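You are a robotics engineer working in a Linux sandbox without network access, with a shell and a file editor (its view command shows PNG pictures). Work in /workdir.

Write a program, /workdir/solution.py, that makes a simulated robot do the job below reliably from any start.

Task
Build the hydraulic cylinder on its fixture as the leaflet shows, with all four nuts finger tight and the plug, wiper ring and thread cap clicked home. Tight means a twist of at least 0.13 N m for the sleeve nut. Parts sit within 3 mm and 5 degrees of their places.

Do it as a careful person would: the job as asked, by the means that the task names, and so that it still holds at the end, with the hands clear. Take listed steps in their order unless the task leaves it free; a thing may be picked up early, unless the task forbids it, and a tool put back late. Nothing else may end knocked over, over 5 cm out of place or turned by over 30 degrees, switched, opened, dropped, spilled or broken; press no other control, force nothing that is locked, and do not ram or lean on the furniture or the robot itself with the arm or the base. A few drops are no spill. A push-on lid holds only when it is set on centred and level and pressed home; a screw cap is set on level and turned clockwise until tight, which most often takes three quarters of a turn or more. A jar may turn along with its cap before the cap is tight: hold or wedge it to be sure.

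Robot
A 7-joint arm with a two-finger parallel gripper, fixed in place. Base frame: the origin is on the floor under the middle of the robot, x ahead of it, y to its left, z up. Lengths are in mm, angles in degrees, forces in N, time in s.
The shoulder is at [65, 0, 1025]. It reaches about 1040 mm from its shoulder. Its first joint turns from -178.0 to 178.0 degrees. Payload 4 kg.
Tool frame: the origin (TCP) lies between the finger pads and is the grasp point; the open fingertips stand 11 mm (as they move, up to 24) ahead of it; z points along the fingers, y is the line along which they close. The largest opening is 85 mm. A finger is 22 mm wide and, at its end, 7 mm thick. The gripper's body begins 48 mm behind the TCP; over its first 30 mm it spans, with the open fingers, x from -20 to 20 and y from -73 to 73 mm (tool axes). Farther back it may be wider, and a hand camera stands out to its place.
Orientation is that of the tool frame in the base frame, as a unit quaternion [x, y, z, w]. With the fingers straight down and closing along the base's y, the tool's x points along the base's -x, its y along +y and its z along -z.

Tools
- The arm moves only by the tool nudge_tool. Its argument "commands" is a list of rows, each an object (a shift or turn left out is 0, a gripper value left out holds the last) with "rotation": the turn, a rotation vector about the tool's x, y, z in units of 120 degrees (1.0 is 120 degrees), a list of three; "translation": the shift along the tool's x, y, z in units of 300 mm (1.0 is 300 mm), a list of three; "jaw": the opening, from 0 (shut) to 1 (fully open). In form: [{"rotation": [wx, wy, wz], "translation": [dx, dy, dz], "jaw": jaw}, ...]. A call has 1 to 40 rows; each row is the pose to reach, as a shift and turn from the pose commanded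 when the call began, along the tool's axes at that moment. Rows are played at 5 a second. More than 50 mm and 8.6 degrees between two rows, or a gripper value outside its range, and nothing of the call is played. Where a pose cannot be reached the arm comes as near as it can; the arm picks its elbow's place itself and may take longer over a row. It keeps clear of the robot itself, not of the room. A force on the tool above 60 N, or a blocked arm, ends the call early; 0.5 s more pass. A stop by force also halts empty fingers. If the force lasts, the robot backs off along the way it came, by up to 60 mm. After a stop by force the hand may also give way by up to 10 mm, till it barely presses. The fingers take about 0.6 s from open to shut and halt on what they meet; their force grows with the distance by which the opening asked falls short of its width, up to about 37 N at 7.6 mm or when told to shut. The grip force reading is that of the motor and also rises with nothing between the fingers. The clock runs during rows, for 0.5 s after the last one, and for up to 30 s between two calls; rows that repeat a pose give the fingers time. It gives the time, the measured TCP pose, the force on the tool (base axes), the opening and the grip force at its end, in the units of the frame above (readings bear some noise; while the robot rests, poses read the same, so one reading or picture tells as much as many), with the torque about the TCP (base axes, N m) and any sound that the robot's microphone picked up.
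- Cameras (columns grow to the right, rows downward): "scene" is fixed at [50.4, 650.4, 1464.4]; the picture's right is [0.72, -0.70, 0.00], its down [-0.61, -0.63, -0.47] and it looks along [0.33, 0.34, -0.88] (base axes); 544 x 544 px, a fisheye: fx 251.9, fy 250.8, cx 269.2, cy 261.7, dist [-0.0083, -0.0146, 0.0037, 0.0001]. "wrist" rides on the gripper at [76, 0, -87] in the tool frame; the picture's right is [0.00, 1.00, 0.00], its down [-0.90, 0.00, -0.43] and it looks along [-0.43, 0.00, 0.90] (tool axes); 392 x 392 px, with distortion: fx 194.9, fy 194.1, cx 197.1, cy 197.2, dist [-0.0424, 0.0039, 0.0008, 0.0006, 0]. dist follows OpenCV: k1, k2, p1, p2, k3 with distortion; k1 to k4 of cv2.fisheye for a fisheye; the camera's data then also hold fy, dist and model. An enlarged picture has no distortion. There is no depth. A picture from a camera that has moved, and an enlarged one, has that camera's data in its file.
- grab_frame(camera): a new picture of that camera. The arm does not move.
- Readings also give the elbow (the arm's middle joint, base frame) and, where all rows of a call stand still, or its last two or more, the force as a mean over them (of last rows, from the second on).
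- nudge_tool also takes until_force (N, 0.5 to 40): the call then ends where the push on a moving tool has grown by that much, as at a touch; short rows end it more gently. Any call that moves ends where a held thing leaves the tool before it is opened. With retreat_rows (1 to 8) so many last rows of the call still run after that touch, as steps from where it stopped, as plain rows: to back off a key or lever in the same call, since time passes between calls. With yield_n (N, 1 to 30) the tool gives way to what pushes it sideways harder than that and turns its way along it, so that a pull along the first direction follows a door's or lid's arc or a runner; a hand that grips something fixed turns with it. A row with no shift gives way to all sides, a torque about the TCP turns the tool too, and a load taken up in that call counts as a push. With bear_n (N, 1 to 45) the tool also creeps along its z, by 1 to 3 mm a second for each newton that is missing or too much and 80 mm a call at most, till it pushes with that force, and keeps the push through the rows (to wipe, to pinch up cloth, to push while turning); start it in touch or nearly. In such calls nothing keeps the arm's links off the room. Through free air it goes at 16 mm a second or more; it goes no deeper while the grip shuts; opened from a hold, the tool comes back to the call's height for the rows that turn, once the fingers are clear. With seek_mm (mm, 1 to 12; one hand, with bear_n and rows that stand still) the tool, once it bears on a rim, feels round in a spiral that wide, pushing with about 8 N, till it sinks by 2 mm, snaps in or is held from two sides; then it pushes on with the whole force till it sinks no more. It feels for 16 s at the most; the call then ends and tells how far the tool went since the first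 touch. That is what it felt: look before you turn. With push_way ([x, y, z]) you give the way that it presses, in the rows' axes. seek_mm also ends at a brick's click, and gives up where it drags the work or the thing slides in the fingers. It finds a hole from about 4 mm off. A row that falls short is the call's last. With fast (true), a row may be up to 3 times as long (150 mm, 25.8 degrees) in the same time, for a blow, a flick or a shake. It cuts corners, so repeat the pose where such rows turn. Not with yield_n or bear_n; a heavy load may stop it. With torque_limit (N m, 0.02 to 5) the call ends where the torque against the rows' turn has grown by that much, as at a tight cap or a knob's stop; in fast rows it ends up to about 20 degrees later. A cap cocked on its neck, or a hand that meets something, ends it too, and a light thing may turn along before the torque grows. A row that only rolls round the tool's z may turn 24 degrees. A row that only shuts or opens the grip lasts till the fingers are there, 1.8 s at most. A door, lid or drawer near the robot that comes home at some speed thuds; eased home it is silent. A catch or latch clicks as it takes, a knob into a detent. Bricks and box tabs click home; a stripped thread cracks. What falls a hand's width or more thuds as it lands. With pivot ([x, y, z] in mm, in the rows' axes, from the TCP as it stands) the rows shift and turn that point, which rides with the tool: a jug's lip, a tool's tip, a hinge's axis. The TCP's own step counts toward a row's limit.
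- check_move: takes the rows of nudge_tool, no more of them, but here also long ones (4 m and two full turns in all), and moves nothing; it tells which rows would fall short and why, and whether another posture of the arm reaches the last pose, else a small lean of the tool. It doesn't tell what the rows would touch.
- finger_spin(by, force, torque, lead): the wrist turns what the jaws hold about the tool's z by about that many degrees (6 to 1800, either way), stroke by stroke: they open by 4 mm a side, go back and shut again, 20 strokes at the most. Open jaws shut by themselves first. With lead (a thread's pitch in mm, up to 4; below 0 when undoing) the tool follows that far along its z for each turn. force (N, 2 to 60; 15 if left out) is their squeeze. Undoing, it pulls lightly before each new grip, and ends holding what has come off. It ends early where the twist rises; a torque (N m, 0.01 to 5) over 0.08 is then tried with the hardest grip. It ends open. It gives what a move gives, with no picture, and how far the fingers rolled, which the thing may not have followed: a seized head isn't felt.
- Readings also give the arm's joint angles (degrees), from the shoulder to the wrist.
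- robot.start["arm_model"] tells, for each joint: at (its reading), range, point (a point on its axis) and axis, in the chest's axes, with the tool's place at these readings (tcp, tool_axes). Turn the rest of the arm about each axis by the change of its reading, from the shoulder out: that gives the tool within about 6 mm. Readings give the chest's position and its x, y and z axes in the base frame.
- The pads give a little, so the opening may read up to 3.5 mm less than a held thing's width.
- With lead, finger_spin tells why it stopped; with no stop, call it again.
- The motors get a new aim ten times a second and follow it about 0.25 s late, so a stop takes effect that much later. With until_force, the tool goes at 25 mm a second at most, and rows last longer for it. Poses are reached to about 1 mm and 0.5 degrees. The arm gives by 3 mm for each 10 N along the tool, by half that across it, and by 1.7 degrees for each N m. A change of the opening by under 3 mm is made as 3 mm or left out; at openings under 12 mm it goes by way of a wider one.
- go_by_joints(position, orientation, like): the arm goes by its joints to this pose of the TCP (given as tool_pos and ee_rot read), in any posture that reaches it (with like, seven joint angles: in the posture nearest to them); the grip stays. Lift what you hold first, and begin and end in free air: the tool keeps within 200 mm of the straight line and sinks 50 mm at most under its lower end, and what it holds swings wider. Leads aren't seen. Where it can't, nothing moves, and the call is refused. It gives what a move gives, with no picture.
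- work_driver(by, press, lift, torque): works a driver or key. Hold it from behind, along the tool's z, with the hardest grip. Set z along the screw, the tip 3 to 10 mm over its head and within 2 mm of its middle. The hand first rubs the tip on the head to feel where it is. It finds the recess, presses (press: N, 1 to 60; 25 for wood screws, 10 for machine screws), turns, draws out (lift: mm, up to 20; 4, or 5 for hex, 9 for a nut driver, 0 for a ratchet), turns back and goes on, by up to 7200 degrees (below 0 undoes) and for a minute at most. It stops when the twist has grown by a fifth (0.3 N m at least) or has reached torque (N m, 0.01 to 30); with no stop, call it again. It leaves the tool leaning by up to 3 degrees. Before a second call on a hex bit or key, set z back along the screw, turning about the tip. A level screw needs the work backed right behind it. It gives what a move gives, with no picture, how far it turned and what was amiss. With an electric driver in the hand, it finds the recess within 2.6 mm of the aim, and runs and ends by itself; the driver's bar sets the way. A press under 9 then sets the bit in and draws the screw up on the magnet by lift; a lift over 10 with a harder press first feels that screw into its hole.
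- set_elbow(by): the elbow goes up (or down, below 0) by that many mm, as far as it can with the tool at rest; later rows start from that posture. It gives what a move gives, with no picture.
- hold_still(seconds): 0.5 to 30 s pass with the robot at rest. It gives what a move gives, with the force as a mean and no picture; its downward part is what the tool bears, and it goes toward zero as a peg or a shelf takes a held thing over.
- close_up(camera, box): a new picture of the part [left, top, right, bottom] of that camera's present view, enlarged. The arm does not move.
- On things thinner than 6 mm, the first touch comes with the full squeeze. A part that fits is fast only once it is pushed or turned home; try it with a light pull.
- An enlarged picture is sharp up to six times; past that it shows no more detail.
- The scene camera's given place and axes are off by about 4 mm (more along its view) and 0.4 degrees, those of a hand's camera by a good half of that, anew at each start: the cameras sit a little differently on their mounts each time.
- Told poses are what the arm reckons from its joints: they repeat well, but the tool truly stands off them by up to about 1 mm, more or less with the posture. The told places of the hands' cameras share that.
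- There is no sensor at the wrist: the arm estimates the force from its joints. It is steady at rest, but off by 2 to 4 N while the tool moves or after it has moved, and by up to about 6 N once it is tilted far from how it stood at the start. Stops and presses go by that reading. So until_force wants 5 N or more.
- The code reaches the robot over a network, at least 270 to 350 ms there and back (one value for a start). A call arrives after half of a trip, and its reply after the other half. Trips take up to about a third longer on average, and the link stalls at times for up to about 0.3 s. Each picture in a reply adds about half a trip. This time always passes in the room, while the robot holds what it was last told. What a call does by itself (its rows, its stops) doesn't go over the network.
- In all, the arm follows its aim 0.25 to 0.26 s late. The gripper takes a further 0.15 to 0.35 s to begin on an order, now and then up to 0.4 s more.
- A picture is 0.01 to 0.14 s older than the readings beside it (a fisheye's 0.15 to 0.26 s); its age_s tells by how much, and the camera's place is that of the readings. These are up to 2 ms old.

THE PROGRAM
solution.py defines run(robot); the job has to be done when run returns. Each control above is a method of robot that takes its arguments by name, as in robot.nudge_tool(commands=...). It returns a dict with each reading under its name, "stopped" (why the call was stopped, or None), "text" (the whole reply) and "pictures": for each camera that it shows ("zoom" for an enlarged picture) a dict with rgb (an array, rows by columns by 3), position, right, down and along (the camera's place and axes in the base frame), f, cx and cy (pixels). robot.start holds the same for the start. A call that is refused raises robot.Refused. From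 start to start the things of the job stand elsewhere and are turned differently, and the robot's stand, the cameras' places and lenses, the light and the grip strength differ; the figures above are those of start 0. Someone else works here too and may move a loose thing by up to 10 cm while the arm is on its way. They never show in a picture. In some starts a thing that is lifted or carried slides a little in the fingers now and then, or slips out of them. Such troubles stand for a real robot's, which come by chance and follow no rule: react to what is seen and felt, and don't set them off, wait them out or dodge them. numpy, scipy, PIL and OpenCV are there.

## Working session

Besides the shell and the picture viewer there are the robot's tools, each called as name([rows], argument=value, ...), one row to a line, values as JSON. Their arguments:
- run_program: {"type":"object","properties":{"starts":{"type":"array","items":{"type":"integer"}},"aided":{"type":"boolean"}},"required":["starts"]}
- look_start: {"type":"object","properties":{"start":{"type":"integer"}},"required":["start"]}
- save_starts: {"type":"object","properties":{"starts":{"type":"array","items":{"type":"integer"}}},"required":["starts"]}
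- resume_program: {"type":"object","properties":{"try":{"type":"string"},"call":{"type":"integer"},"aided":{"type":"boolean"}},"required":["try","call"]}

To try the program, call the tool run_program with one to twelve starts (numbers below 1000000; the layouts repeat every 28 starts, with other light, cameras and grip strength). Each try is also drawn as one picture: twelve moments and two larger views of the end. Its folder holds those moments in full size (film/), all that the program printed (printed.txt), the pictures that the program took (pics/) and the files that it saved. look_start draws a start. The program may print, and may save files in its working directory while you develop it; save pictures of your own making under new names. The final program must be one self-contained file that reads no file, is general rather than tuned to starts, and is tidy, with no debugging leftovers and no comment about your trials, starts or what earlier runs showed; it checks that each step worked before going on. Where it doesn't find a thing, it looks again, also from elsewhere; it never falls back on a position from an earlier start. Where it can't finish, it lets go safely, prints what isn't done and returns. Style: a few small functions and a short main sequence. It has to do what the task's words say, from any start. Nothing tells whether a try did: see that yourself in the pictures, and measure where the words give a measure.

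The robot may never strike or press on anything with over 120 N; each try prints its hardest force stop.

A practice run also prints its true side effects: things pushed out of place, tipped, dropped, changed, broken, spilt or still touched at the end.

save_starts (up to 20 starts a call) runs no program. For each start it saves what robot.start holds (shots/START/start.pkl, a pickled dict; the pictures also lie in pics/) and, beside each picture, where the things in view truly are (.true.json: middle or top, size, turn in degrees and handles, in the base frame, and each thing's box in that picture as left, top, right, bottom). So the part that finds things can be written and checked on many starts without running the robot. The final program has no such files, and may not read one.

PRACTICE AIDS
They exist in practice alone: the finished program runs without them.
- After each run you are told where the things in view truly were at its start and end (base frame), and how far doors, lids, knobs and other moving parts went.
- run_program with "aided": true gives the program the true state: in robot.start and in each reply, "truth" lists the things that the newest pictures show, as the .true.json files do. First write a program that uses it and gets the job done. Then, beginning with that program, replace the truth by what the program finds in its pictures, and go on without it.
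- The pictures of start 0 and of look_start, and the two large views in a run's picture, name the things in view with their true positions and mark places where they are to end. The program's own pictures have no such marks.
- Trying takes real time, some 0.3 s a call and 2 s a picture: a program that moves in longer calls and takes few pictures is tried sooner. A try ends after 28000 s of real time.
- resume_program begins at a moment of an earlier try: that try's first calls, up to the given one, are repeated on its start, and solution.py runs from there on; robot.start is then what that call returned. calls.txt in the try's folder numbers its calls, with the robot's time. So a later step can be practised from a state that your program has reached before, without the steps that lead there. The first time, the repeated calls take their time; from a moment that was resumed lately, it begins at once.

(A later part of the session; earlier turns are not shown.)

```bash
cd /workdir && ls src dev | head -120 && wc -l src/* && cat dev/mk.sh && cat dev/final.py
```

```text
dev:
aid.py
cfg.py
db.pk
db.py
ds.py
e1.py
e10.py
e11.py
e12.py
e13.py
e14.py
e15.py
e16.py
e17.py
e18.py
e19.py
e2.py
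e20.py
e21.py
e22.py
e23.py
e24.py
e25.py
e3.py
e4.py
e5.py
e6.py
e7.py
e8.py
e9.py
ef.py
fallen.pk
final.py
final_v1.py
final_v2.py
fing.py
fitfix.py
fitparts.py
held.py
lay.py
ld.py
lg.sh
lg2.sh
lib0.py
lib1.py
m142.png
m142b.png
m27.png
m44.png
main.py
mk.sh
mont.py
oracle.py
pv.py
sheet0.py
slips.py
sm.py
src_v2
sub.py
t1.py
t10.py
t11.py
t12.py
t13.py
t14.py
t15.py
t16.py
t2.py
t3.py
t4.py
t40.py
t41.py
t42.py
t43.py
t44.py
t45.py
t46.py
t47.py
t48.py
t49.py
t5.py
t50.py
t51.py
t52.py
t6.py
t7.py
t8.py
t9.py
tri.py
wrap.py
x0.py
zs.py

src:
a_geometry.py
b_vision.py
c_arm.py
d_find.py
d_parts.py
e_bench.py
f_handle.py
g_build.py
  247 src/a_geometry.py
  141 src/b_vision.py
  183 src/c_arm.py
   88 src/d_find.py
   88 src/d_parts.py
  131 src/e_bench.py
  264 src/f_handle.py
  263 src/g_build.py
 1405 total
cd /workdir; cat src/*.py dev/wrap.py "$@" > solution.py
import glob,re
src=''.join(open(f).read() for f in sorted(glob.glob('/workdir/src/*.py')))
out=[l for l in src.split('\n') if not re.match(r'\s+(LOG|DBG|TRUE|FOUND|MEASURED|SLID|HELD)\(',l)]
s='\n'.join(out).replace('def build(robot):','def run(robot):')
open('/workdir/solution.py','w').write(s)
print(len(out),'lines; longest',max(map(len,out)), 'over 130:',sum(len(l)>130 for l in out))
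```

```bash
cd /workdir && cat src/a_geometry.py src/b_vision.py
```

```text
"""Builds the hydraulic cylinder on its fixture, in the order of the leaflet.

Poses are 4x4 matrices in the base frame (mm). A part's frame sits in the middle of its foot,
z along its axis. Parts are found by matching their outlines to the wrist camera's pictures.
"""
import re
from dataclasses import dataclass
from itertools import product

import cv2
import numpy as np
from numpy.linalg import inv, norm
from scipy.optimize import least_squares
from scipy.spatial import cKDTree
from scipy.spatial.transform import Rotation


class Failed(Exception):
    """A step did not work out."""


class Lost(Failed):
    """A part is not where it should be, in the fingers or on the bench."""


# ---------------------------------------------------------------- poses

def frame(position=(0, 0, 0), turn=(0, 0, 0)):
    """A pose from a position and a rotation vector in degrees."""
    pose = np.eye(4)
    pose[:3, :3] = cv2.Rodrigues(np.radians(np.array(turn, float)))[0]
    pose[:3, 3] = position
    return pose


def upright(position, yaw=0):
    return frame(position, (0, 0, yaw))


def pointing(position, yaw, lean=0):
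    """Fingers down, the camera on the side `yaw`, the fingertips leaning towards that side."""
    return upright(position, yaw) @ frame(turn=(0, -lean, 0)) @ frame(turn=(180, 0, 0))


def raised(pose, by):
    return frame((0, 0, by)) @ pose


def apply(pose, points):
    return np.asarray(points, float) @ pose[:3, :3].T + pose[:3, 3]


def turn_of(pose):
    return Rotation.from_matrix(pose[:3, :3]).as_rotvec(degrees=True)


def yaw_of(pose):
    return np.degrees(np.arctan2(pose[1, 0], pose[0, 0]))


def wrap(angle, period=360):
    return (angle + period / 2) % period - period / 2


def direction(angle):
    angle = np.radians(angle)
    return np.stack([np.cos(angle), np.sin(angle), 0 * angle], -1)


def grid(reach, step):
    """Offsets in the plane, within `reach` of the origin."""
    ticks = np.arange(-(reach // step), reach // step + 1) * step
    points = np.stack(np.meshgrid(ticks, ticks, [0]), -1).reshape(-1, 3)
    return points[norm(points, axis=1) <= reach]


# ---------------------------------------------------------------- shapes

class Lathe:
    """A body or a bore: a round or many-sided section whose (radius, height) follow a profile."""

    def __init__(self, *profile, sides=0, at=(0, 0), squash=1, bore=False):
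        self.radii, self.heights = np.array(profile, float).T
        self.sides, self.bore = sides, bore
        self.at, self.scale = np.array([*at, 0.0]), np.array([1, squash, 1])

    def holds(self, points, margin):
        local = (points - self.at) / self.scale
        if self.sides:
            distance = (local @ direction(np.arange(self.sides) * 360 / self.sides).T).max(-1)
        else:
            distance = np.hypot(local[..., 0], local[..., 1])
        below, above = (np.interp(local[..., 2] + step, self.heights, self.radii, left=-1, right=-1)
                        for step in (-margin, margin))
        return distance < (np.minimum if margin > 0 else np.maximum)(below, above) - margin

    def rim(self, radius, height, span=0.8):
        """Points and tangents round one section, over `span` of each side."""
        if self.sides:
            count = int(np.clip(radius / 2.5, 6, 14))
            angles = np.repeat(np.arange(self.sides) * 360 / self.sides, count)
            along = np.tile(np.linspace(-span, span, count), self.sides) * np.tan(np.pi / self.sides)
        else:
            angles = np.linspace(0, 360, int(np.clip(4 * radius, 20, 60)), endpoint=False)
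            along = 0 * angles
        tangents = direction(angles + 90)
        points = radius * (direction(angles) + along[:, None] * tangents) * self.scale
        return points + self.at + (0, 0, height), tangents

    def edges(self, eye):
        """As seen from `eye`: its rims, a round body's flanks and, in a view from the side, a hexagon's corners."""
        found = [self.rim(*corner) for corner in zip(self.radii, self.heights)]
        x, y, z = eye - self.at
        lengthwise = self.sides == 6 and np.hypot(x, y) > abs(z) or not (self.sides or self.bore)
        for i in np.flatnonzero(np.diff(self.heights) > 4) if lengthwise else ():
            low, high = self.heights[i:i + 2]
            heights = np.linspace(low, high, 12 if self.sides else int(np.clip(high - low, 6, 24)))[1:-1]
            radii = np.interp(heights, self.heights, self.radii)
            if self.sides:
                angles, radii = range(30, 360, 60), radii / np.cos(np.pi / 6)
            else:
                graze = np.arccos(np.minimum(radii / max(np.hypot(x, y), 1e-6), 1))
                angles = np.degrees(np.arctan2(y, x) + np.array([-graze, graze]))
            for angle in angles:
                points = radii[:, None] * direction(angle) + self.at + heights[:, None] * (0, 0, 1)
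                found.append((points, np.tile((0, 0, 1.0), (len(heights), 1))))
        return found


class Shape:
    """Bodies with bores taken out of them. It looks the same after a turn by `period` about its axis."""

    def __init__(self, *lathes, period=1):
        self.lathes, self.period = lathes, period
        self.height = max(lathe.heights[-1] for lathe in lathes)
        self.hull = np.vstack([lathe.rim(np.interp(z, lathe.heights, lathe.radii), z, 1)[0][::2]
                               for lathe in lathes if not lathe.bore
                               for z in np.r_[np.arange(lathe.heights[0], lathe.heights[-1], 8), lathe.heights - 0.01]])
        self.radius = norm(self.hull[:, :2], axis=1).max()
        self.size = np.hypot(self.radius, self.height / 2)

    def holds(self, points):
        inside = np.zeros(points.shape[:-1], bool)
        for lathe in self.lathes:
            inside = inside & ~lathe.holds(points, -0.15) if lathe.bore else inside | lathe.holds(points, 0.15)
        return inside

    def resting(self, place, turned):
        """Its pose on a level surface with its middle over `place`, turned like the pose `turned`."""
        pose = frame(turn=turn_of(turned)) @ frame((0, 0, -self.height / 2))
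        return frame(place) @ raised(pose, -apply(pose, self.hull)[:, 2].min())

    def edges(self, eye):
        """Points and tangents of the edges that the shape doesn't hide from `eye`."""
        points, tangents = map(np.vstack, zip(*(edge for lathe in self.lathes for edge in lathe.edges(eye))))
        seen = ~self.holds(sight_lines(points, eye, 2 * self.size)).any(1)
        return points[seen], tangents[seen]


def sight_lines(points, eye, length=150):
    rays = eye - points
    steps = np.r_[np.geomspace(0.4, 16, 16), np.arange(20, min(length, 150), 4)]
    return points[:, None] + (rays / norm(rays, axis=1, keepdims=True))[:, None] * steps[:, None]


TIE_RODS = ((30, 30), (-30, -30), (30, -30), (-30, 30))
PORT = (82, 0)
FIXTURE = Shape(
    Lathe((92.5, 7.9), (92.5, 8), sides=4, at=(22.4, 0), squash=55 / 92.5),
    Lathe((40, 8), (40, 32), sides=4),
    Lathe((19.6, 32), (19.6, 41), (18.25, 44)),
    Lathe((10.5, 30), (10.5, 36.8), at=PORT),
    *(Lathe((4.8, 32), (4.8, 140.3), (4, 141.3), at=rod) for rod in TIE_RODS),
    Lathe((7, 36.7), (7, 36.8), at=PORT, bore=True))
PLATE = np.array(list(product(range(-70, 116, 5), range(-55, 56, 5), [8])))
SHAPES = {
    "port plug": Shape(Lathe((5.1, 0), (6, 1.5), (6, 9), (9.4, 9), (9.4, 20.2), (8.6, 21))),
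    "barrel seal": Shape(Lathe((24.4, 0), (24.4, 5)), Lathe((20.4, 0), (20.4, 5), bore=True)),
    "cylinder barrel": Shape(Lathe((24.5, 0), (24.5, 70)), Lathe((20, 0), (20, 70), bore=True)),
    "piston rod": Shape(Lathe((19.4, 0), (19.4, 5.5), (19.4, 10.5), (19.4, 16), (8, 16), (8, 121), (6.5, 123),
                              (4.9, 123), (4.9, 135), (4.2, 136))),
    "stop tube": Shape(Lathe((14.8, 0), (14.8, 22)), Lathe((8.5, 0), (8.5, 21), (9.3, 22), bore=True)),
    "gland bush": Shape(Lathe((18.4, 0), (19.6, 3), (19.6, 8), (24.4, 8), (24.4, 17)),
                        Lathe((8.4, 0), (8.4, 16), (9.3, 17), bore=True)),
    "head cap": Shape(Lathe((40, 0), (40, 16.5), sides=4), Lathe((14, 16.5), (14, 28)),
                      Lathe((8.6, 0), (8.6, 16.5), (8.6, 28), bore=True),
                      *(Lathe((5.5, 0), (5.5, 16.5), at=rod, bore=True) for rod in TIE_RODS), period=90),
    "sleeve nut": Shape(Lathe((8.6, 0), (8.6, 20), sides=6), Lathe((5.15, 0), (5.15, 20), bore=True), period=60),
    "wiper ring": Shape(Lathe((13, 0), (13, 10)), Lathe((8.4, 0), (8.4, 9), (9.3, 10), bore=True)),
    "thread cap": Shape(Lathe((9, 0), (9, 15), (9, 18), (8, 19)), Lathe((6.1, 0), (5, 1.1), (5, 15), bore=True)),
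    "seal rest": Shape(Lathe((12, 0), (12, 12), sides=4, squash=38 / 12), period=180),
}


@dataclass(eq=False)
class Part:
    name: str
    pose: np.ndarray
    score: float = 1

    @property
    def shape(self):
        return SHAPES[self.name]

    @property
    def foot(self):
        return self.pose[:3, 3]

    @property
    def middle(self):
        return apply(self.pose, (0, 0, self.shape.height / 2))

    @property
    def yaw(self):
        x, y = self.pose[:2, 2] if self.lying else (self.pose[1, 1], -self.pose[0, 1])
        return np.degrees(np.arctan2(y, x))

    @property
    def lying(self):
        return 30 < self.tilt < 150

    @property
    def tilt(self):
        return np.degrees(np.arccos(np.clip(self.pose[2, 2], -1, 1)))

    @property
    def hull(self):
        return apply(self.pose, self.shape.hull)


def fingertip(gap):
    """How far the fingertips stand ahead of the TCP at this opening."""
    return np.sqrt(57.15 ** 2 - (gap / 2 - 5.1) ** 2) - 32.6


def hand_boxes(gap):
    """The hand as boxes (low corner, high corner) in the tool frame."""
    y, z = gap / 2, fingertip(gap)
    finger = [((-11, y, z - 12), (11, y + 7, z)),
              ((-11, y, z - 42), (11, y + 13, z - 12)),
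              ((-20, y, -56), (20, y + 34, z - 42)),
              ((-20, 0, -85), (20, max(y + 32, 64), -50))]
    mirrored = [((low[0], -high[1], low[2]), (high[0], -low[1], high[2])) for low, high in finger]
    body = [((-40, -40, -200), (40, 40, -85)), ((-65, -18, -135), (-35, 18, -78)),
            ((60, -18, -125), (102, 18, -78)), ((35, -50, -170), (85, 50, -125)), ((-55, -55, -370), (55, 55, -200))]
    return np.array(finger + mirrored + body, float)


# ---------------------------------------------------------------- pictures

class Picture:
    """An enlarged picture of the wrist camera, with the hand's pose and opening at that time."""

    def __init__(self, data, tool, gap, mount):
        self.told = np.eye(4)
        self.told[:3] = np.column_stack([data[key] for key in ("right", "down", "along", "position")])
        self.camera, self.tool, self.gap, self.others = self.told @ mount, tool, gap, []
        self.f, self.centre = data["f"], np.array([data["cx"], data["cy"]])
        self.rgb = data["rgb"].astype(np.float32)
        self.soft = cv2.GaussianBlur(np.sqrt(self.rgb / 255), (0, 0), 0.8)

    def project(self, points, camera=None):
        local = apply(inv(self.camera if camera is None else camera), points)
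        return local[..., :2] / np.maximum(local[..., 2:], 1) * self.f + self.centre

    def shows(self, pixels):
        return ((pixels > 3) & (pixels < np.array(self.rgb.shape[1::-1]) - 4)).all(-1)

    def pixels_per_mm(self, point):
        return self.f / norm(point - self.camera[:3, 3])

    def outline(self, shape, pose):
        """The shape's edges that neither it, other parts nor the fingers hide: points, and normals in the picture."""
        eye = self.camera[:3, 3]
        points, tangents = shape.edges(apply(inv(pose), eye))
        start, end = apply(inv(self.tool) @ pose, points)[:, None, None], apply(inv(self.tool), eye)
        walls = (hand_boxes(self.gap)[:8] - start) / (end - start)
        hidden = (np.maximum(walls.min(2).max(2), 0.003) < walls.max(2).min(2)).any(1)
        for part in (part for part in self.others if part.shape is not shape):
            lines = sight_lines(apply(inv(part.pose) @ pose, points), apply(inv(part.pose), eye))
            hidden |= part.shape.holds(lines).any(1)
        points, tangents = points[~hidden], tangents[~hidden]
        run = self.project(apply(pose, points + 0.1 * tangents)) - self.project(apply(pose, points))
        return points, run[:, ::-1] * (1, -1) / np.maximum(norm(run, axis=1, keepdims=True), 1e-9)

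    def silhouette(self, shape, pose, margin=0):
        mask = np.zeros(self.rgb.shape[:2], np.uint8)
        for lathe in (lathe for lathe in shape.lathes if not lathe.bore):
            rims = [self.project(apply(pose, lathe.rim(*corner, 1)[0])) for corner in zip(lathe.radii, lathe.heights)]
            for pair in zip(rims, rims[1:]):
                cv2.fillConvexPoly(mask, cv2.convexHull(np.vstack(pair).round().astype(np.int32)), 1)
        return cv2.dilate(mask, np.ones((2 * margin + 1,) * 2)) > 0

    def ground(self, pixel, height):
        """The point at this height that the pixel shows."""
        ray = self.camera[:3, :3] @ np.r_[(pixel - self.centre) / self.f, 1]
        return self.camera[:3, 3] + ray * (height - self.camera[2, 3]) / ray[2]

    def edge_field(self, blur):
        """Per pixel the edge's direction as cosine and sine of twice its angle, fading on weak edges."""
        dx, dy = (cv2.Sobel(self.soft, -1, *order, scale=1 / 8) for order in ((1, 0), (0, 1)))
        xx, yy, xy = (dx * dx).sum(2), (dy * dy).sum(2), (dx * dy).sum(2)
        return cv2.GaussianBlur(np.dstack([xx - yy, 2 * xy]) / (xx + yy + 0.015 ** 2)[..., None], (0, 0), blur)

    def nearest_edges(self, pixels, normals, reach):
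        """Where an edge lies along each normal, and whether there is one."""
        steps = np.arange(-reach - 1, reach + 1.1, 0.5)
        line = sample(self.soft, pixels[:, None] + steps[:, None] * normals[:, None], cv2.INTER_CUBIC)
        slope, steps = norm(line[:, 2:] - line[:, :-2], axis=2), steps[2:-2]
        before, here, after = slope[:, :-2], slope[:, 1:-1], slope[:, 2:]
        appeal = ((here >= before) & (here >= after) & (here > 0.018)) * np.minimum(here, 0.06)
        best = np.arange(len(pixels)), np.argmax(appeal * np.exp(-(steps / reach) ** 2), 1)
        fraction = (after - before)[best] / np.maximum((2 * here - before - after)[best], 1e-9)
        offsets = steps[best[1]] + 0.25 * np.clip(fraction, -1, 1)
        return pixels + offsets[:, None] * normals, (appeal[best] > 0) & self.shows(pixels)


def sample(image, pixels, how=cv2.INTER_LINEAR):
    return cv2.remap(image, pixels.astype(np.float32), None, how)


def scan(picture, shape, poses, offsets, step):
    """How well the outline agrees with the picture's edges, for each pose (rows) and shift (columns)."""
    edges = picture.edge_field(max(0.4 * step * picture.pixels_per_mm(poses[0][:3, 3]), 0.5))
    shifts = (offsets @ picture.camera[:3, :3]).T.astype(np.float32)[..., None]
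    f, (cx, cy) = np.float32(picture.f), picture.centre.astype(np.float32)
    scores = np.zeros((len(poses), len(offsets)))
    for row, pose in zip(scores, poses):
        points, normals = picture.outline(shape, pose)
        if len(points):
            every = slice(None, None, len(points) // 120 + 1)
            x, y, depth = apply(inv(picture.camera) @ pose, points[every]).T.astype(np.float32)[:, None] + shifts
            nx, ny = normals[every].T
            wanted = np.c_[nx * nx - ny * ny, 2 * nx * ny].astype(np.float32)
            found = cv2.remap(edges, f * x / depth + cx, f * y / depth + cy, cv2.INTER_LINEAR)
            row[:] = found.reshape(len(offsets), -1) @ wanted.ravel() / len(wanted)
    return scores


def best_match(pictures, shape, poses, reach, step):
    """The best of the poses, shifted sideways by `reach` at most."""
    offsets = grid(reach, step)
    scores = sum(scan(picture, shape, poses, offsets, step) for picture in pictures)
    row, column = np.unravel_index(scores.argmax(), scores.shape)
    return frame(offsets[column]) @ poses[row]


def fit(pictures, shape, pose, spread=(1, 1, 0.05, 0.01, 0.01, 3), reaches=(4, 3, 2, 1.5)):
    """Refines a pose on the edges. `spread` tells how far it may shift and turn along the base's axes.

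    Returns the pose and the share of the outline that was found.
    """
    spread, middle = np.array(spread, float), apply(pose, (0, 0, shape.height / 2))

    def moved(x):
        return frame(middle + x[:3], x[3:]) @ frame(-middle) @ pose

    def misses(x):
        return np.concatenate([((picture.project(apply(moved(x), points)) - edges) * normals).sum(1)
                               for picture, points, edges, normals in matches])

    x, share = np.zeros(6), 0
    for reach in reaches:
        matches, total = [], 0
        for picture in pictures:
            points, normals = picture.outline(shape, moved(x))
            if len(points):
                pixels = picture.project(apply(moved(x), points))
                edges, found = picture.nearest_edges(pixels, normals, reach)
                matches.append((picture, points[found], edges[found], normals[found]))
                total += max(picture.shows(pixels).sum(), 25)
        if not total:
            break
        for _ in range(3):
            miss = misses(x)
            slopes = np.array([misses(x + step) - miss for step in np.eye(6) * 1e-3]) * 1e3
            weighted = slopes / (reach ** 2 / 4 + 4 * miss ** 2)
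            x = x - np.linalg.solve(weighted @ slopes.T + np.diag(spread ** -2), weighted @ miss + x / spread ** 2)
        share = (abs(misses(x)) < 1).sum() / total
    return moved(x), share


def flatten(picture, pose, half, step):
    """The picture laid onto the x-y plane of `pose`: colours, and the points they belong to."""
    x, y = np.meshgrid(*(np.arange(-size, size + step / 2, step) for size in half))
    points = apply(pose, np.dstack([x, y, 0 * x]))
    return sample(picture.rgb, picture.project(points)), points
```

```bash
cd /workdir && cat src/c_arm.py src/d_find.py src/d_parts.py
```

```text
# ---------------------------------------------------------------- the arm

SHOULDER = np.array([60, 0, 1025.0])
UPPER_ARM, FOREARM, WRIST_LENGTH, ARM_REACH = 421, 314, 310, 716
CAMERA = frame((76, 0, -87), (0, -25.45, 0)) @ frame(turn=(0, 0, 90))
OPEN, CARRYING, HIGH = 85, 990, 1080


def heading(point):
    return np.degrees(np.arctan2(point[1] - SHOULDER[1], point[0] - SHOULDER[0]))


def polar(angle, radius, height):
    return (SHOULDER[0], SHOULDER[1], height) + radius * direction(angle)


def roll(tool):
    """About the last joint's angle: the tool's yaw against the arm's heading."""
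    return wrap(yaw_of(tool) - heading(apply(tool, (0, 0, -WRIST_LENGTH))))


def overreach(tool):
    """How far the pose has to come inward to be reached with a bent elbow."""
    wrist = apply(tool, (0, 0, -WRIST_LENGTH)) - SHOULDER
    return norm(wrist[:2]) - np.sqrt(ARM_REACH ** 2 - wrist[2] ** 2)


def within_reach(tool):
    inward = -direction(heading(apply(tool, (0, 0, -WRIST_LENGTH))))
    return frame(inward * max(overreach(tool), 0)) @ tool


def reachable(tool):
    """Whether the pose leaves all joints some play, with the elbow up and the wrist bent downward."""
    wrist = apply(tool, (0, 0, -WRIST_LENGTH))
    span = norm(wrist - SHOULDER)
    if overreach(tool) > 0.1 or span < 320 or abs(roll(tool)) > 130:
        return False
    pitch = (np.arcsin((SHOULDER[2] - wrist[2]) / span)
             + np.arccos((FOREARM ** 2 + span ** 2 - UPPER_ARM ** 2) / (2 * FOREARM * span)))
    forearm = upright(wrist, heading(wrist)) @ frame(turn=(0, np.degrees(pitch), 0))
    ahead, _, up = (inv(forearm) @ tool)[:3, 2]
    return ahead > -0.33 and up < -0.15


def backed(tool, by):
    return within_reach(tool @ frame((0, 0, -by)))


def facing(point, yaw, lean, distance, above=0):
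    """The tool pose from which the camera sees `point` so many degrees above the picture's middle."""
    tool = pointing((0, 0, 0), yaw, lean)
    return frame(point - apply(tool @ CAMERA @ frame(turn=(above, 0, 0)), (0, 0, distance))) @ tool


def between(start, end, step=45.0, turn=8.0):
    """Poses along the straight way from start to end."""
    shift, spin = end[:3, 3] - start[:3, 3], turn_of(inv(start) @ end)
    count = int(max(norm(shift) / step, norm(spin) / turn)) + 1
    return [frame(shift * i / count) @ start @ frame(turn=spin * i / count) for i in range(1, count + 1)]


def swing(start, end, wrist):
    """Poses from start to end round the robot, turning the way that the last joint, now at `wrist`, allows."""
    def split(tool):
        level = upright((0, 0, 0), -yaw_of(tool)) @ tool @ frame(turn=(-180, 0, 0))
        return np.r_[heading(tool[:3, 3]), norm((tool[:3, 3] - SHOULDER)[:2]), tool[2, 3], 0, turn_of(level)]

    def join(values):
        return upright(polar(*values[:3]), values[3]) @ frame(turn=values[4:]) @ frame(turn=(180, 0, 0))

    a, b = split(start), split(end)
    for values, tool, joint in ((a, start, wrist), (b, end, roll(end))):
        values[3] = values[0] + joint + wrap(yaw_of(tool) - values[0] - joint)
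    change = b - a
    length = np.hypot(np.radians(change[0]) * max(a[1], b[1]), norm(change[1:3]))
    steps = np.linspace(a, b, int(max(length / 44, norm(change[3:]) / 7.8)) + 2)[1:]
    poses = [start] + [within_reach(join(values)) for values in steps]
    return [pose for pair in zip(poses, poses[1:]) for pose in between(*pair)]


def lookout(angle):
    return pointing(polar(angle, 460, HIGH + 50), angle, 10)


class Arm:
    """Moves the robot in the base frame and takes pictures."""

    def __init__(self, robot):
        self.robot, self.model = robot, robot.start["arm_model"]
        self.lens = robot.start["pictures"]["wrist"]
        self.mount, self.clicked = np.eye(4), False
        self.note(robot.start)

    def note(self, reply, aim=None):
        """Takes the readings. The commanded pose isn't told, so `aim` follows the measured one gently."""
        self.reply, self.gap = reply, reply["finger_gap"]
        for sound in re.findall("snap|click|pop", str(reply.get("heard"))):
            self.clicked = sound != "pop"
        self.tool = self.aim = frame(reply["tool_pos"], Rotation.from_quat(reply["ee_rot"]).as_rotvec(degrees=True))
        if aim is not None and not reply["stopped"]:
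            miss = inv(aim) @ self.tool
            if norm(miss[:3, 3]) < 1.6 and norm(turn_of(miss)) < 1.5:
                self.aim = aim @ frame(0.25 * miss[:3, 3], 0.25 * turn_of(miss))
        return reply

    def posture(self, tool):
        """Joint angles that reach the pose with the elbow up."""
        def miss(angles):
            pose = np.eye(4)
            pose[:3] = np.column_stack([*self.model["tool_axes"], self.model["tcp"]])
            joints = list(zip(angles, self.model["at"], self.model["point"], self.model["axis"]))
            for angle, at, point, axis in reversed(joints):
                pose = frame(point, np.multiply(axis, angle - at)) @ frame(np.negative(point)) @ pose
            off = inv(tool) @ frame(self.reply["chest position"]) @ pose
            return np.r_[off[:3, 3], 5 * turn_of(off), 0.05 * angles[2]]

        return least_squares(miss, [heading(tool[:3, 3]), 40, 0, 70, 0, 70, roll(tool)]).x

    def unfold(self, tool):
        """Goes to a pose in free air by the joints, which puts the elbow up. False if there is no way."""
        try:
            self.note(self.robot.go_by_joints(position=tool[:3, 3].tolist(), like=self.posture(tool).tolist(),
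                                              orientation=Rotation.from_matrix(tool[:3, :3]).as_quat().tolist()))
        except self.robot.Refused:
            return False
        return True

    def play(self, poses, jaw=None, **options):
        """Plays the poses as rows. False if the call was stopped."""
        while poses:
            poses, rows = between(self.aim, poses[0]) + poses[1:], []
            for pose in poses[:40]:
                change = inv(self.aim) @ pose
                if norm(turn_of(change)) > 160:
                    break
                rows.append({"translation": (change[:3, 3] / 300).tolist(),
                             "rotation": (turn_of(change) / 120).tolist(),
                             **({} if jaw is None else {"jaw": float(np.clip(jaw / OPEN, 0, 1))})})
            if self.note(self.robot.nudge_tool(commands=rows, **options), poses[len(rows) - 1])["stopped"]:
                return False
            poses = poses[len(rows):]
        return True

    def move(self, tool, step=45.0, **options):
        return self.play(between(self.aim, tool, step), **options)

    def travel(self, tool, height, jaw=None):
        """Goes up to `height`, over to the pose and down to it. Where the joints run out, it starts anew high up."""
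        for height in (height, HIGH, height):
            if abs(self.reply["joint angles"][2]) > 25:
                self.note(self.robot.set_elbow(by=300), self.aim)
            up, over = (within_reach(raised(pose, max(height - pose[2, 3], 0))) for pose in (self.aim, tool))
            rise = between(self.aim, up) + [up] if norm(up - self.aim) > 1 else []
            sink = between(over, tool) if over[2, 3] > tool[2, 3] + 1 else []
            if not self.play(rise + swing(up, over, self.reply["joint angles"][6]) + [over] + sink, jaw):
                raise (Lost if "left the tool" in self.reply["stopped"] else Failed)(self.reply["stopped"])
            if norm(self.tool[:3, 3] - tool[:3, 3]) < 8 and norm(turn_of(inv(tool) @ self.tool)) < 3:
                return
            LOG('    SHORT')
            self.shift(max(HIGH - self.tool[2, 3], 0))
            self.unfold(lookout(heading(self.tool[:3, 3])))
        raise Failed("the arm fell short of a pose")

    def shift(self, height, step=20.0, **options):
        """Goes straight up or down."""
        return self.move(within_reach(raised(self.aim, height)), step, **options)

    def jaws(self, gap):
        self.play([self.aim] * 3, gap)

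    def look(self, point, radius):
        """A picture of what lies within `radius` of `point`."""
        x, y, depth = apply(inv(self.tool @ CAMERA @ self.mount), point)
        lens, slope = self.lens, np.array([x, y]) / max(depth, 1)
        middle = slope * lens["f"] * (1 + lens["dist"][0] * min(slope @ slope, 2)) + (lens["cx"], lens["cy"])
        size = min(lens["rgb"].shape[:2])
        half = int(np.clip(radius * lens["f"] / max(depth, 1) * np.sqrt(1 + slope @ slope), size / 12, size / 2))
        left, top = (int(v) for v in np.clip(middle - half, 0, size - 2 * half))
        reply = self.robot.close_up(camera="wrist", box=[left, top, left + 2 * half, top + 2 * half])
        return Picture(reply["pictures"]["zoom"], self.tool, self.gap, self.mount)


# ---------------------------------------------------------------- finding things

BENCH_HEIGHT = 740


def tones(rgb):
    """Brightness, redness and yellowness on a log scale, where the light only adds a constant."""
    red, green, blue = np.moveaxis(np.log(np.asarray(rgb, np.float32) + 6), -1, 0)
    return np.stack([(red + green + blue) / 3, red - green, green - blue], -1)


def spot_fixture(picture):
    """The fixture's rough pose in a wide picture, or None: a light block on a dark plate on wood."""
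    centre = polar(heading(picture.tool[:3, 3]), 600, BENCH_HEIGHT + 20)
    rgb, points = flatten(picture, upright(centre), (560, 560), 4)
    spots = points[110:171, 110:171] - centre
    features = np.clip(tones(rgb) - np.median(tones(rgb[rgb.min(-1) > 0]), 0), -0.8, 0.8) * np.float32([1, 3, 3])
    guesses = []
    for yaw in range(0, 360, 10):
        local = apply(upright((0, 0, 0), -yaw), spots) + (0, 0, 8)
        pattern = np.zeros(spots.shape, np.float32)
        pattern[FIXTURE.lathes[0].holds(local, 0)] = (-0.5, -0.9, -0.9)
        pattern[FIXTURE.lathes[1].holds(local, 0)] = (0.4, -0.8, -0.5)
        _, score, _, (x, y) = cv2.minMaxLoc(cv2.matchTemplate(features, pattern, cv2.TM_CCOEFF_NORMED))
        guesses.append((score, yaw, (*points[y + 30, x + 30, :2], BENCH_HEIGHT)))
    for _, yaw, position in sorted(guesses, reverse=True)[:6]:
        poses = [upright(position, yaw + turn) for turn in range(-9, 10, 3)]
        guess = best_match([picture], FIXTURE, poses, 20, 2.5)
        pose, share = fit([picture], FIXTURE, guess, (5, 5, 3, 0.01, 0.01, 3), (2, 1.5, 1.5))
        if share > 0.62:
            return pose
    return None


def search_fixture(arm):
    """The fixture's rough pose, and the hue of the wood round it."""
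    for angle in (40, 75, 5, 110, -30):
        if not arm.unfold(lookout(angle)):
            arm.travel(lookout(angle), HIGH)
        picture = arm.look(apply(arm.tool @ CAMERA, (0, 0, 500)), 600)
        pose = spot_fixture(picture)
        if pose is not None:
            rgb, points = flatten(picture, pose, (250, 150), 5)
            return pose, np.median(tones(rgb[picture.shows(picture.project(points))]), 0)[1:]
    raise Failed("the fixture was not found")


def seat_camera(pictures, fixture, height_spread):
    """The fixture's pose and the camera's seat on the hand that together explain the pictures best."""
    marks = np.array([(*rod, z) for rod in TIE_RODS for z in (32, 141)] + [(*PORT, 37), (0, 0, 44)])
    guesses = [raised(fixture, z) @ upright((0, 0, 0), yaw) for z in (-9, -6, -3, 0, 3, 6, 9) for yaw in (-2, 0, 2)]
    seen = []
    for picture in pictures:
        guess = best_match([picture], FIXTURE, guesses, 16, 1.5)
        pose, share = fit([picture], FIXTURE, guess, (3, 3, 3, 0.5, 0.5, 2))
        if share > 0.5:
            seen.append((picture, picture.project(apply(pose, marks))))
    if len(seen) < 3:
        raise Failed("the fixture could not be measured")

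    def misses(x):
        points, seat = apply(fixture @ upright(x[:3], x[3]), marks), frame(x[4:7], x[7:])
        errors = [(picture.project(points, picture.told @ seat) - pixels).ravel() for picture, pixels in seen]
        return np.concatenate(errors + [x[2:3] / height_spread, x[4:7] / 4, x[7:] / 0.4])

    x = least_squares(misses, np.zeros(10), loss="soft_l1", x_scale="jac").x
    LOG('calib',len(seen),x.round(2),[round(float(np.sqrt((m**2).mean())),2) for m in misses(x)[:-7].reshape(len(seen),-1)])
    for picture in pictures:
        picture.camera = picture.told @ frame(x[4:7], x[7:])
    return fixture @ upright(x[:3], x[3]), frame(x[4:7], x[7:])


def measure_fixture(arm, fixture):
    """Refines the fixture's pose from views all round it and a touch, and learns how the camera sits on the hand."""
    middle, ahead = apply(fixture, (10, 0, 65)), heading(fixture[:3, 3])
    pictures = []
    for turn, lean, distance in ((0, 28, 240), (-145, 0, 220), (-75, 0, 220), (0, 0, 220), (75, 0, 220), (145, 0, 220)):
        arm.travel(within_reach(facing(middle, ahead + turn, lean, distance)), 0)
        pictures.append(arm.look(middle, 100))
    fixture, arm.mount = seat_camera(pictures, fixture, 10)
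    spigot = pointing(apply(fixture, (0, 0, 44 + fingertip(0))), yaw_of(fixture) + 90)
    arm.travel(raised(spigot, 5), fixture[2, 3] + 180, jaw=0)
    arm.shift(-16, 1.5, until_force=8)
    felt = arm.tool[2, 3] - spigot[2, 3]
    arm.shift(30)
    fixture, arm.mount = seat_camera(pictures, *((raised(fixture, felt), 0.02) if abs(felt) < 3 else (fixture, 10)))
    return fixture


REST_HEIGHT = 12
WOOD, GREY, RED, YELLOW, BLUE = range(5)
HUES = np.array([(0, 0), (-0.21, -0.22), (0.27, -0.2), (-0.1, 0.32), (-0.45, -0.55)])
COLOURS = {"port plug": (RED,), "piston rod": (GREY, RED), "gland bush": (YELLOW, GREY), "wiper ring": (BLUE, GREY),
           "thread cap": (YELLOW,)}
# The tilts at which a part may come to rest after a fall. The seal may lean on its rest.
FALLEN = {"port plug": (65, 90, 180), "barrel seal": (16, 22, 28), "cylinder barrel": (90,), "piston rod": (96,),
          "stop tube": (90,), "gland bush": (90, 180), "head cap": (90, 180), "sleeve nut": (90,), "wiper ring": (90,),
          "thread cap": (90, 180)}


def colours(picture, wood):
    """Each pixel's colour, judged against the hue of the bench's wood."""
    hues = tones(cv2.GaussianBlur(picture.rgb, (0, 0), 0.8))[..., 1:] - wood
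    return norm((hues[:, :, None] - HUES) * (2, 1), axis=3).argmin(2)


def filled(outline, like):
    return cv2.drawContours(np.zeros(like.shape, np.uint8), [outline], 0, 1, cv2.FILLED) > 0


def over_bench(painted):
    """The pixels within the bounds of the wood, which leaves the floor out."""
    wood = cv2.findNonZero(cv2.erode((painted == WOOD).astype(np.uint8), np.ones((9, 9))))
    return painted < 0 if wood is None else filled(cv2.convexHull(wood), painted)


def match(pictures, name, place, tilt, reach, step):
    """The part of this name and tilt that fits the pictures best, resting within `reach` of `place`."""
    shape = SHAPES[name]
    period = 360 if tilt % 180 else shape.period
    yaws = np.arange(0, period, min(np.degrees(3 / shape.size), 12))
    poses = [shape.resting(place, upright((0, 0, 0), yaw) @ frame(turn=(0, tilt, 0))) for yaw in yaws]
    return Part(name, *fit(pictures, shape, best_match(pictures, shape, poses, reach, step)))


def attitudes(name, fallen=True):
    """The ways in which a part may rest, as (tilt, height above the bench)."""
    standing = [(0, 0), (0, REST_HEIGHT)] if name == "barrel seal" else [(0, 0)]
    return standing + [(tilt, 0) for tilt in FALLEN[name] if fallen]


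def name_blob(picture, outline, painted, bench, wanted):
    """The part that explains a blob best, or None. Only the wanted part is also tried as fallen."""
    blob = filled(outline, painted)
    centre, radius = cv2.minEnclosingCircle(outline)
    place = picture.ground(np.array(centre), bench.level + 15)
    scale = picture.pixels_per_mm(place)
    matches = []
    for name in bench.missing() if radius < 110 * scale else ():
        shape, own = SHAPES[name], blob & np.isin(painted, COLOURS.get(name, GREY))
        if own.sum() < 25 * scale ** 2 or radius < 0.5 * shape.radius * scale:
            continue
        for tilt, height in attitudes(name, name == wanted):
            reach = abs(radius / scale - shape.size) + 16 if tilt else radius / scale + 8
            part = match([picture], name, (*place[:2], bench.level + height), tilt, reach, 1.5)
            shown = picture.silhouette(shape, part.pose)
            overlap = (shown & (own | blob & (painted == WOOD))).sum() / (shown | blob).sum()
            DBG(name,tilt,part.score,overlap)
            if part.score > 0.35 and overlap > 0.15:
                matches.append(Part(name, part.pose, part.score * np.sqrt(overlap)))
    return max(matches, key=lambda part: part.score, default=None)


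def spot_parts(picture, painted, bench, wanted):
    """The loose parts in a picture taken from above."""
    things, found = (painted != WOOD) & over_bench(painted), []
    for shape, pose in [(FIXTURE, bench.fixture)] + [(part.shape, part.pose) for part in bench.fitted]:
        things &= ~picture.silhouette(shape, pose, 3)
    for _ in range(40):
        outlines, _ = cv2.findContours(things.astype(np.uint8), cv2.RETR_EXTERNAL, cv2.CHAIN_APPROX_NONE)
        outline = max(outlines, key=cv2.contourArea, default=np.zeros((1, 1, 2), np.int32))
        place = picture.ground(outline.mean((0, 1)), bench.level)
        area = cv2.contourArea(outline) / picture.pixels_per_mm(place) ** 2
        if area < 60:
            break
        x, y, _ = apply(inv(bench.fixture), place)
        likely = area < 14000 and abs(x) < 620 and abs(y) < 330
        part = name_blob(picture, outline, painted, bench, wanted) if likely else None
        if part is None:
            things &= ~filled(outline, things)
            continue
        things &= ~picture.silhouette(part.shape, part.pose, 3)
        if picture.shows(picture.project(part.hull)).mean() > 0.7 and (part.score > 0.35 or part.name == wanted):
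            found.append(part)
    return found
```

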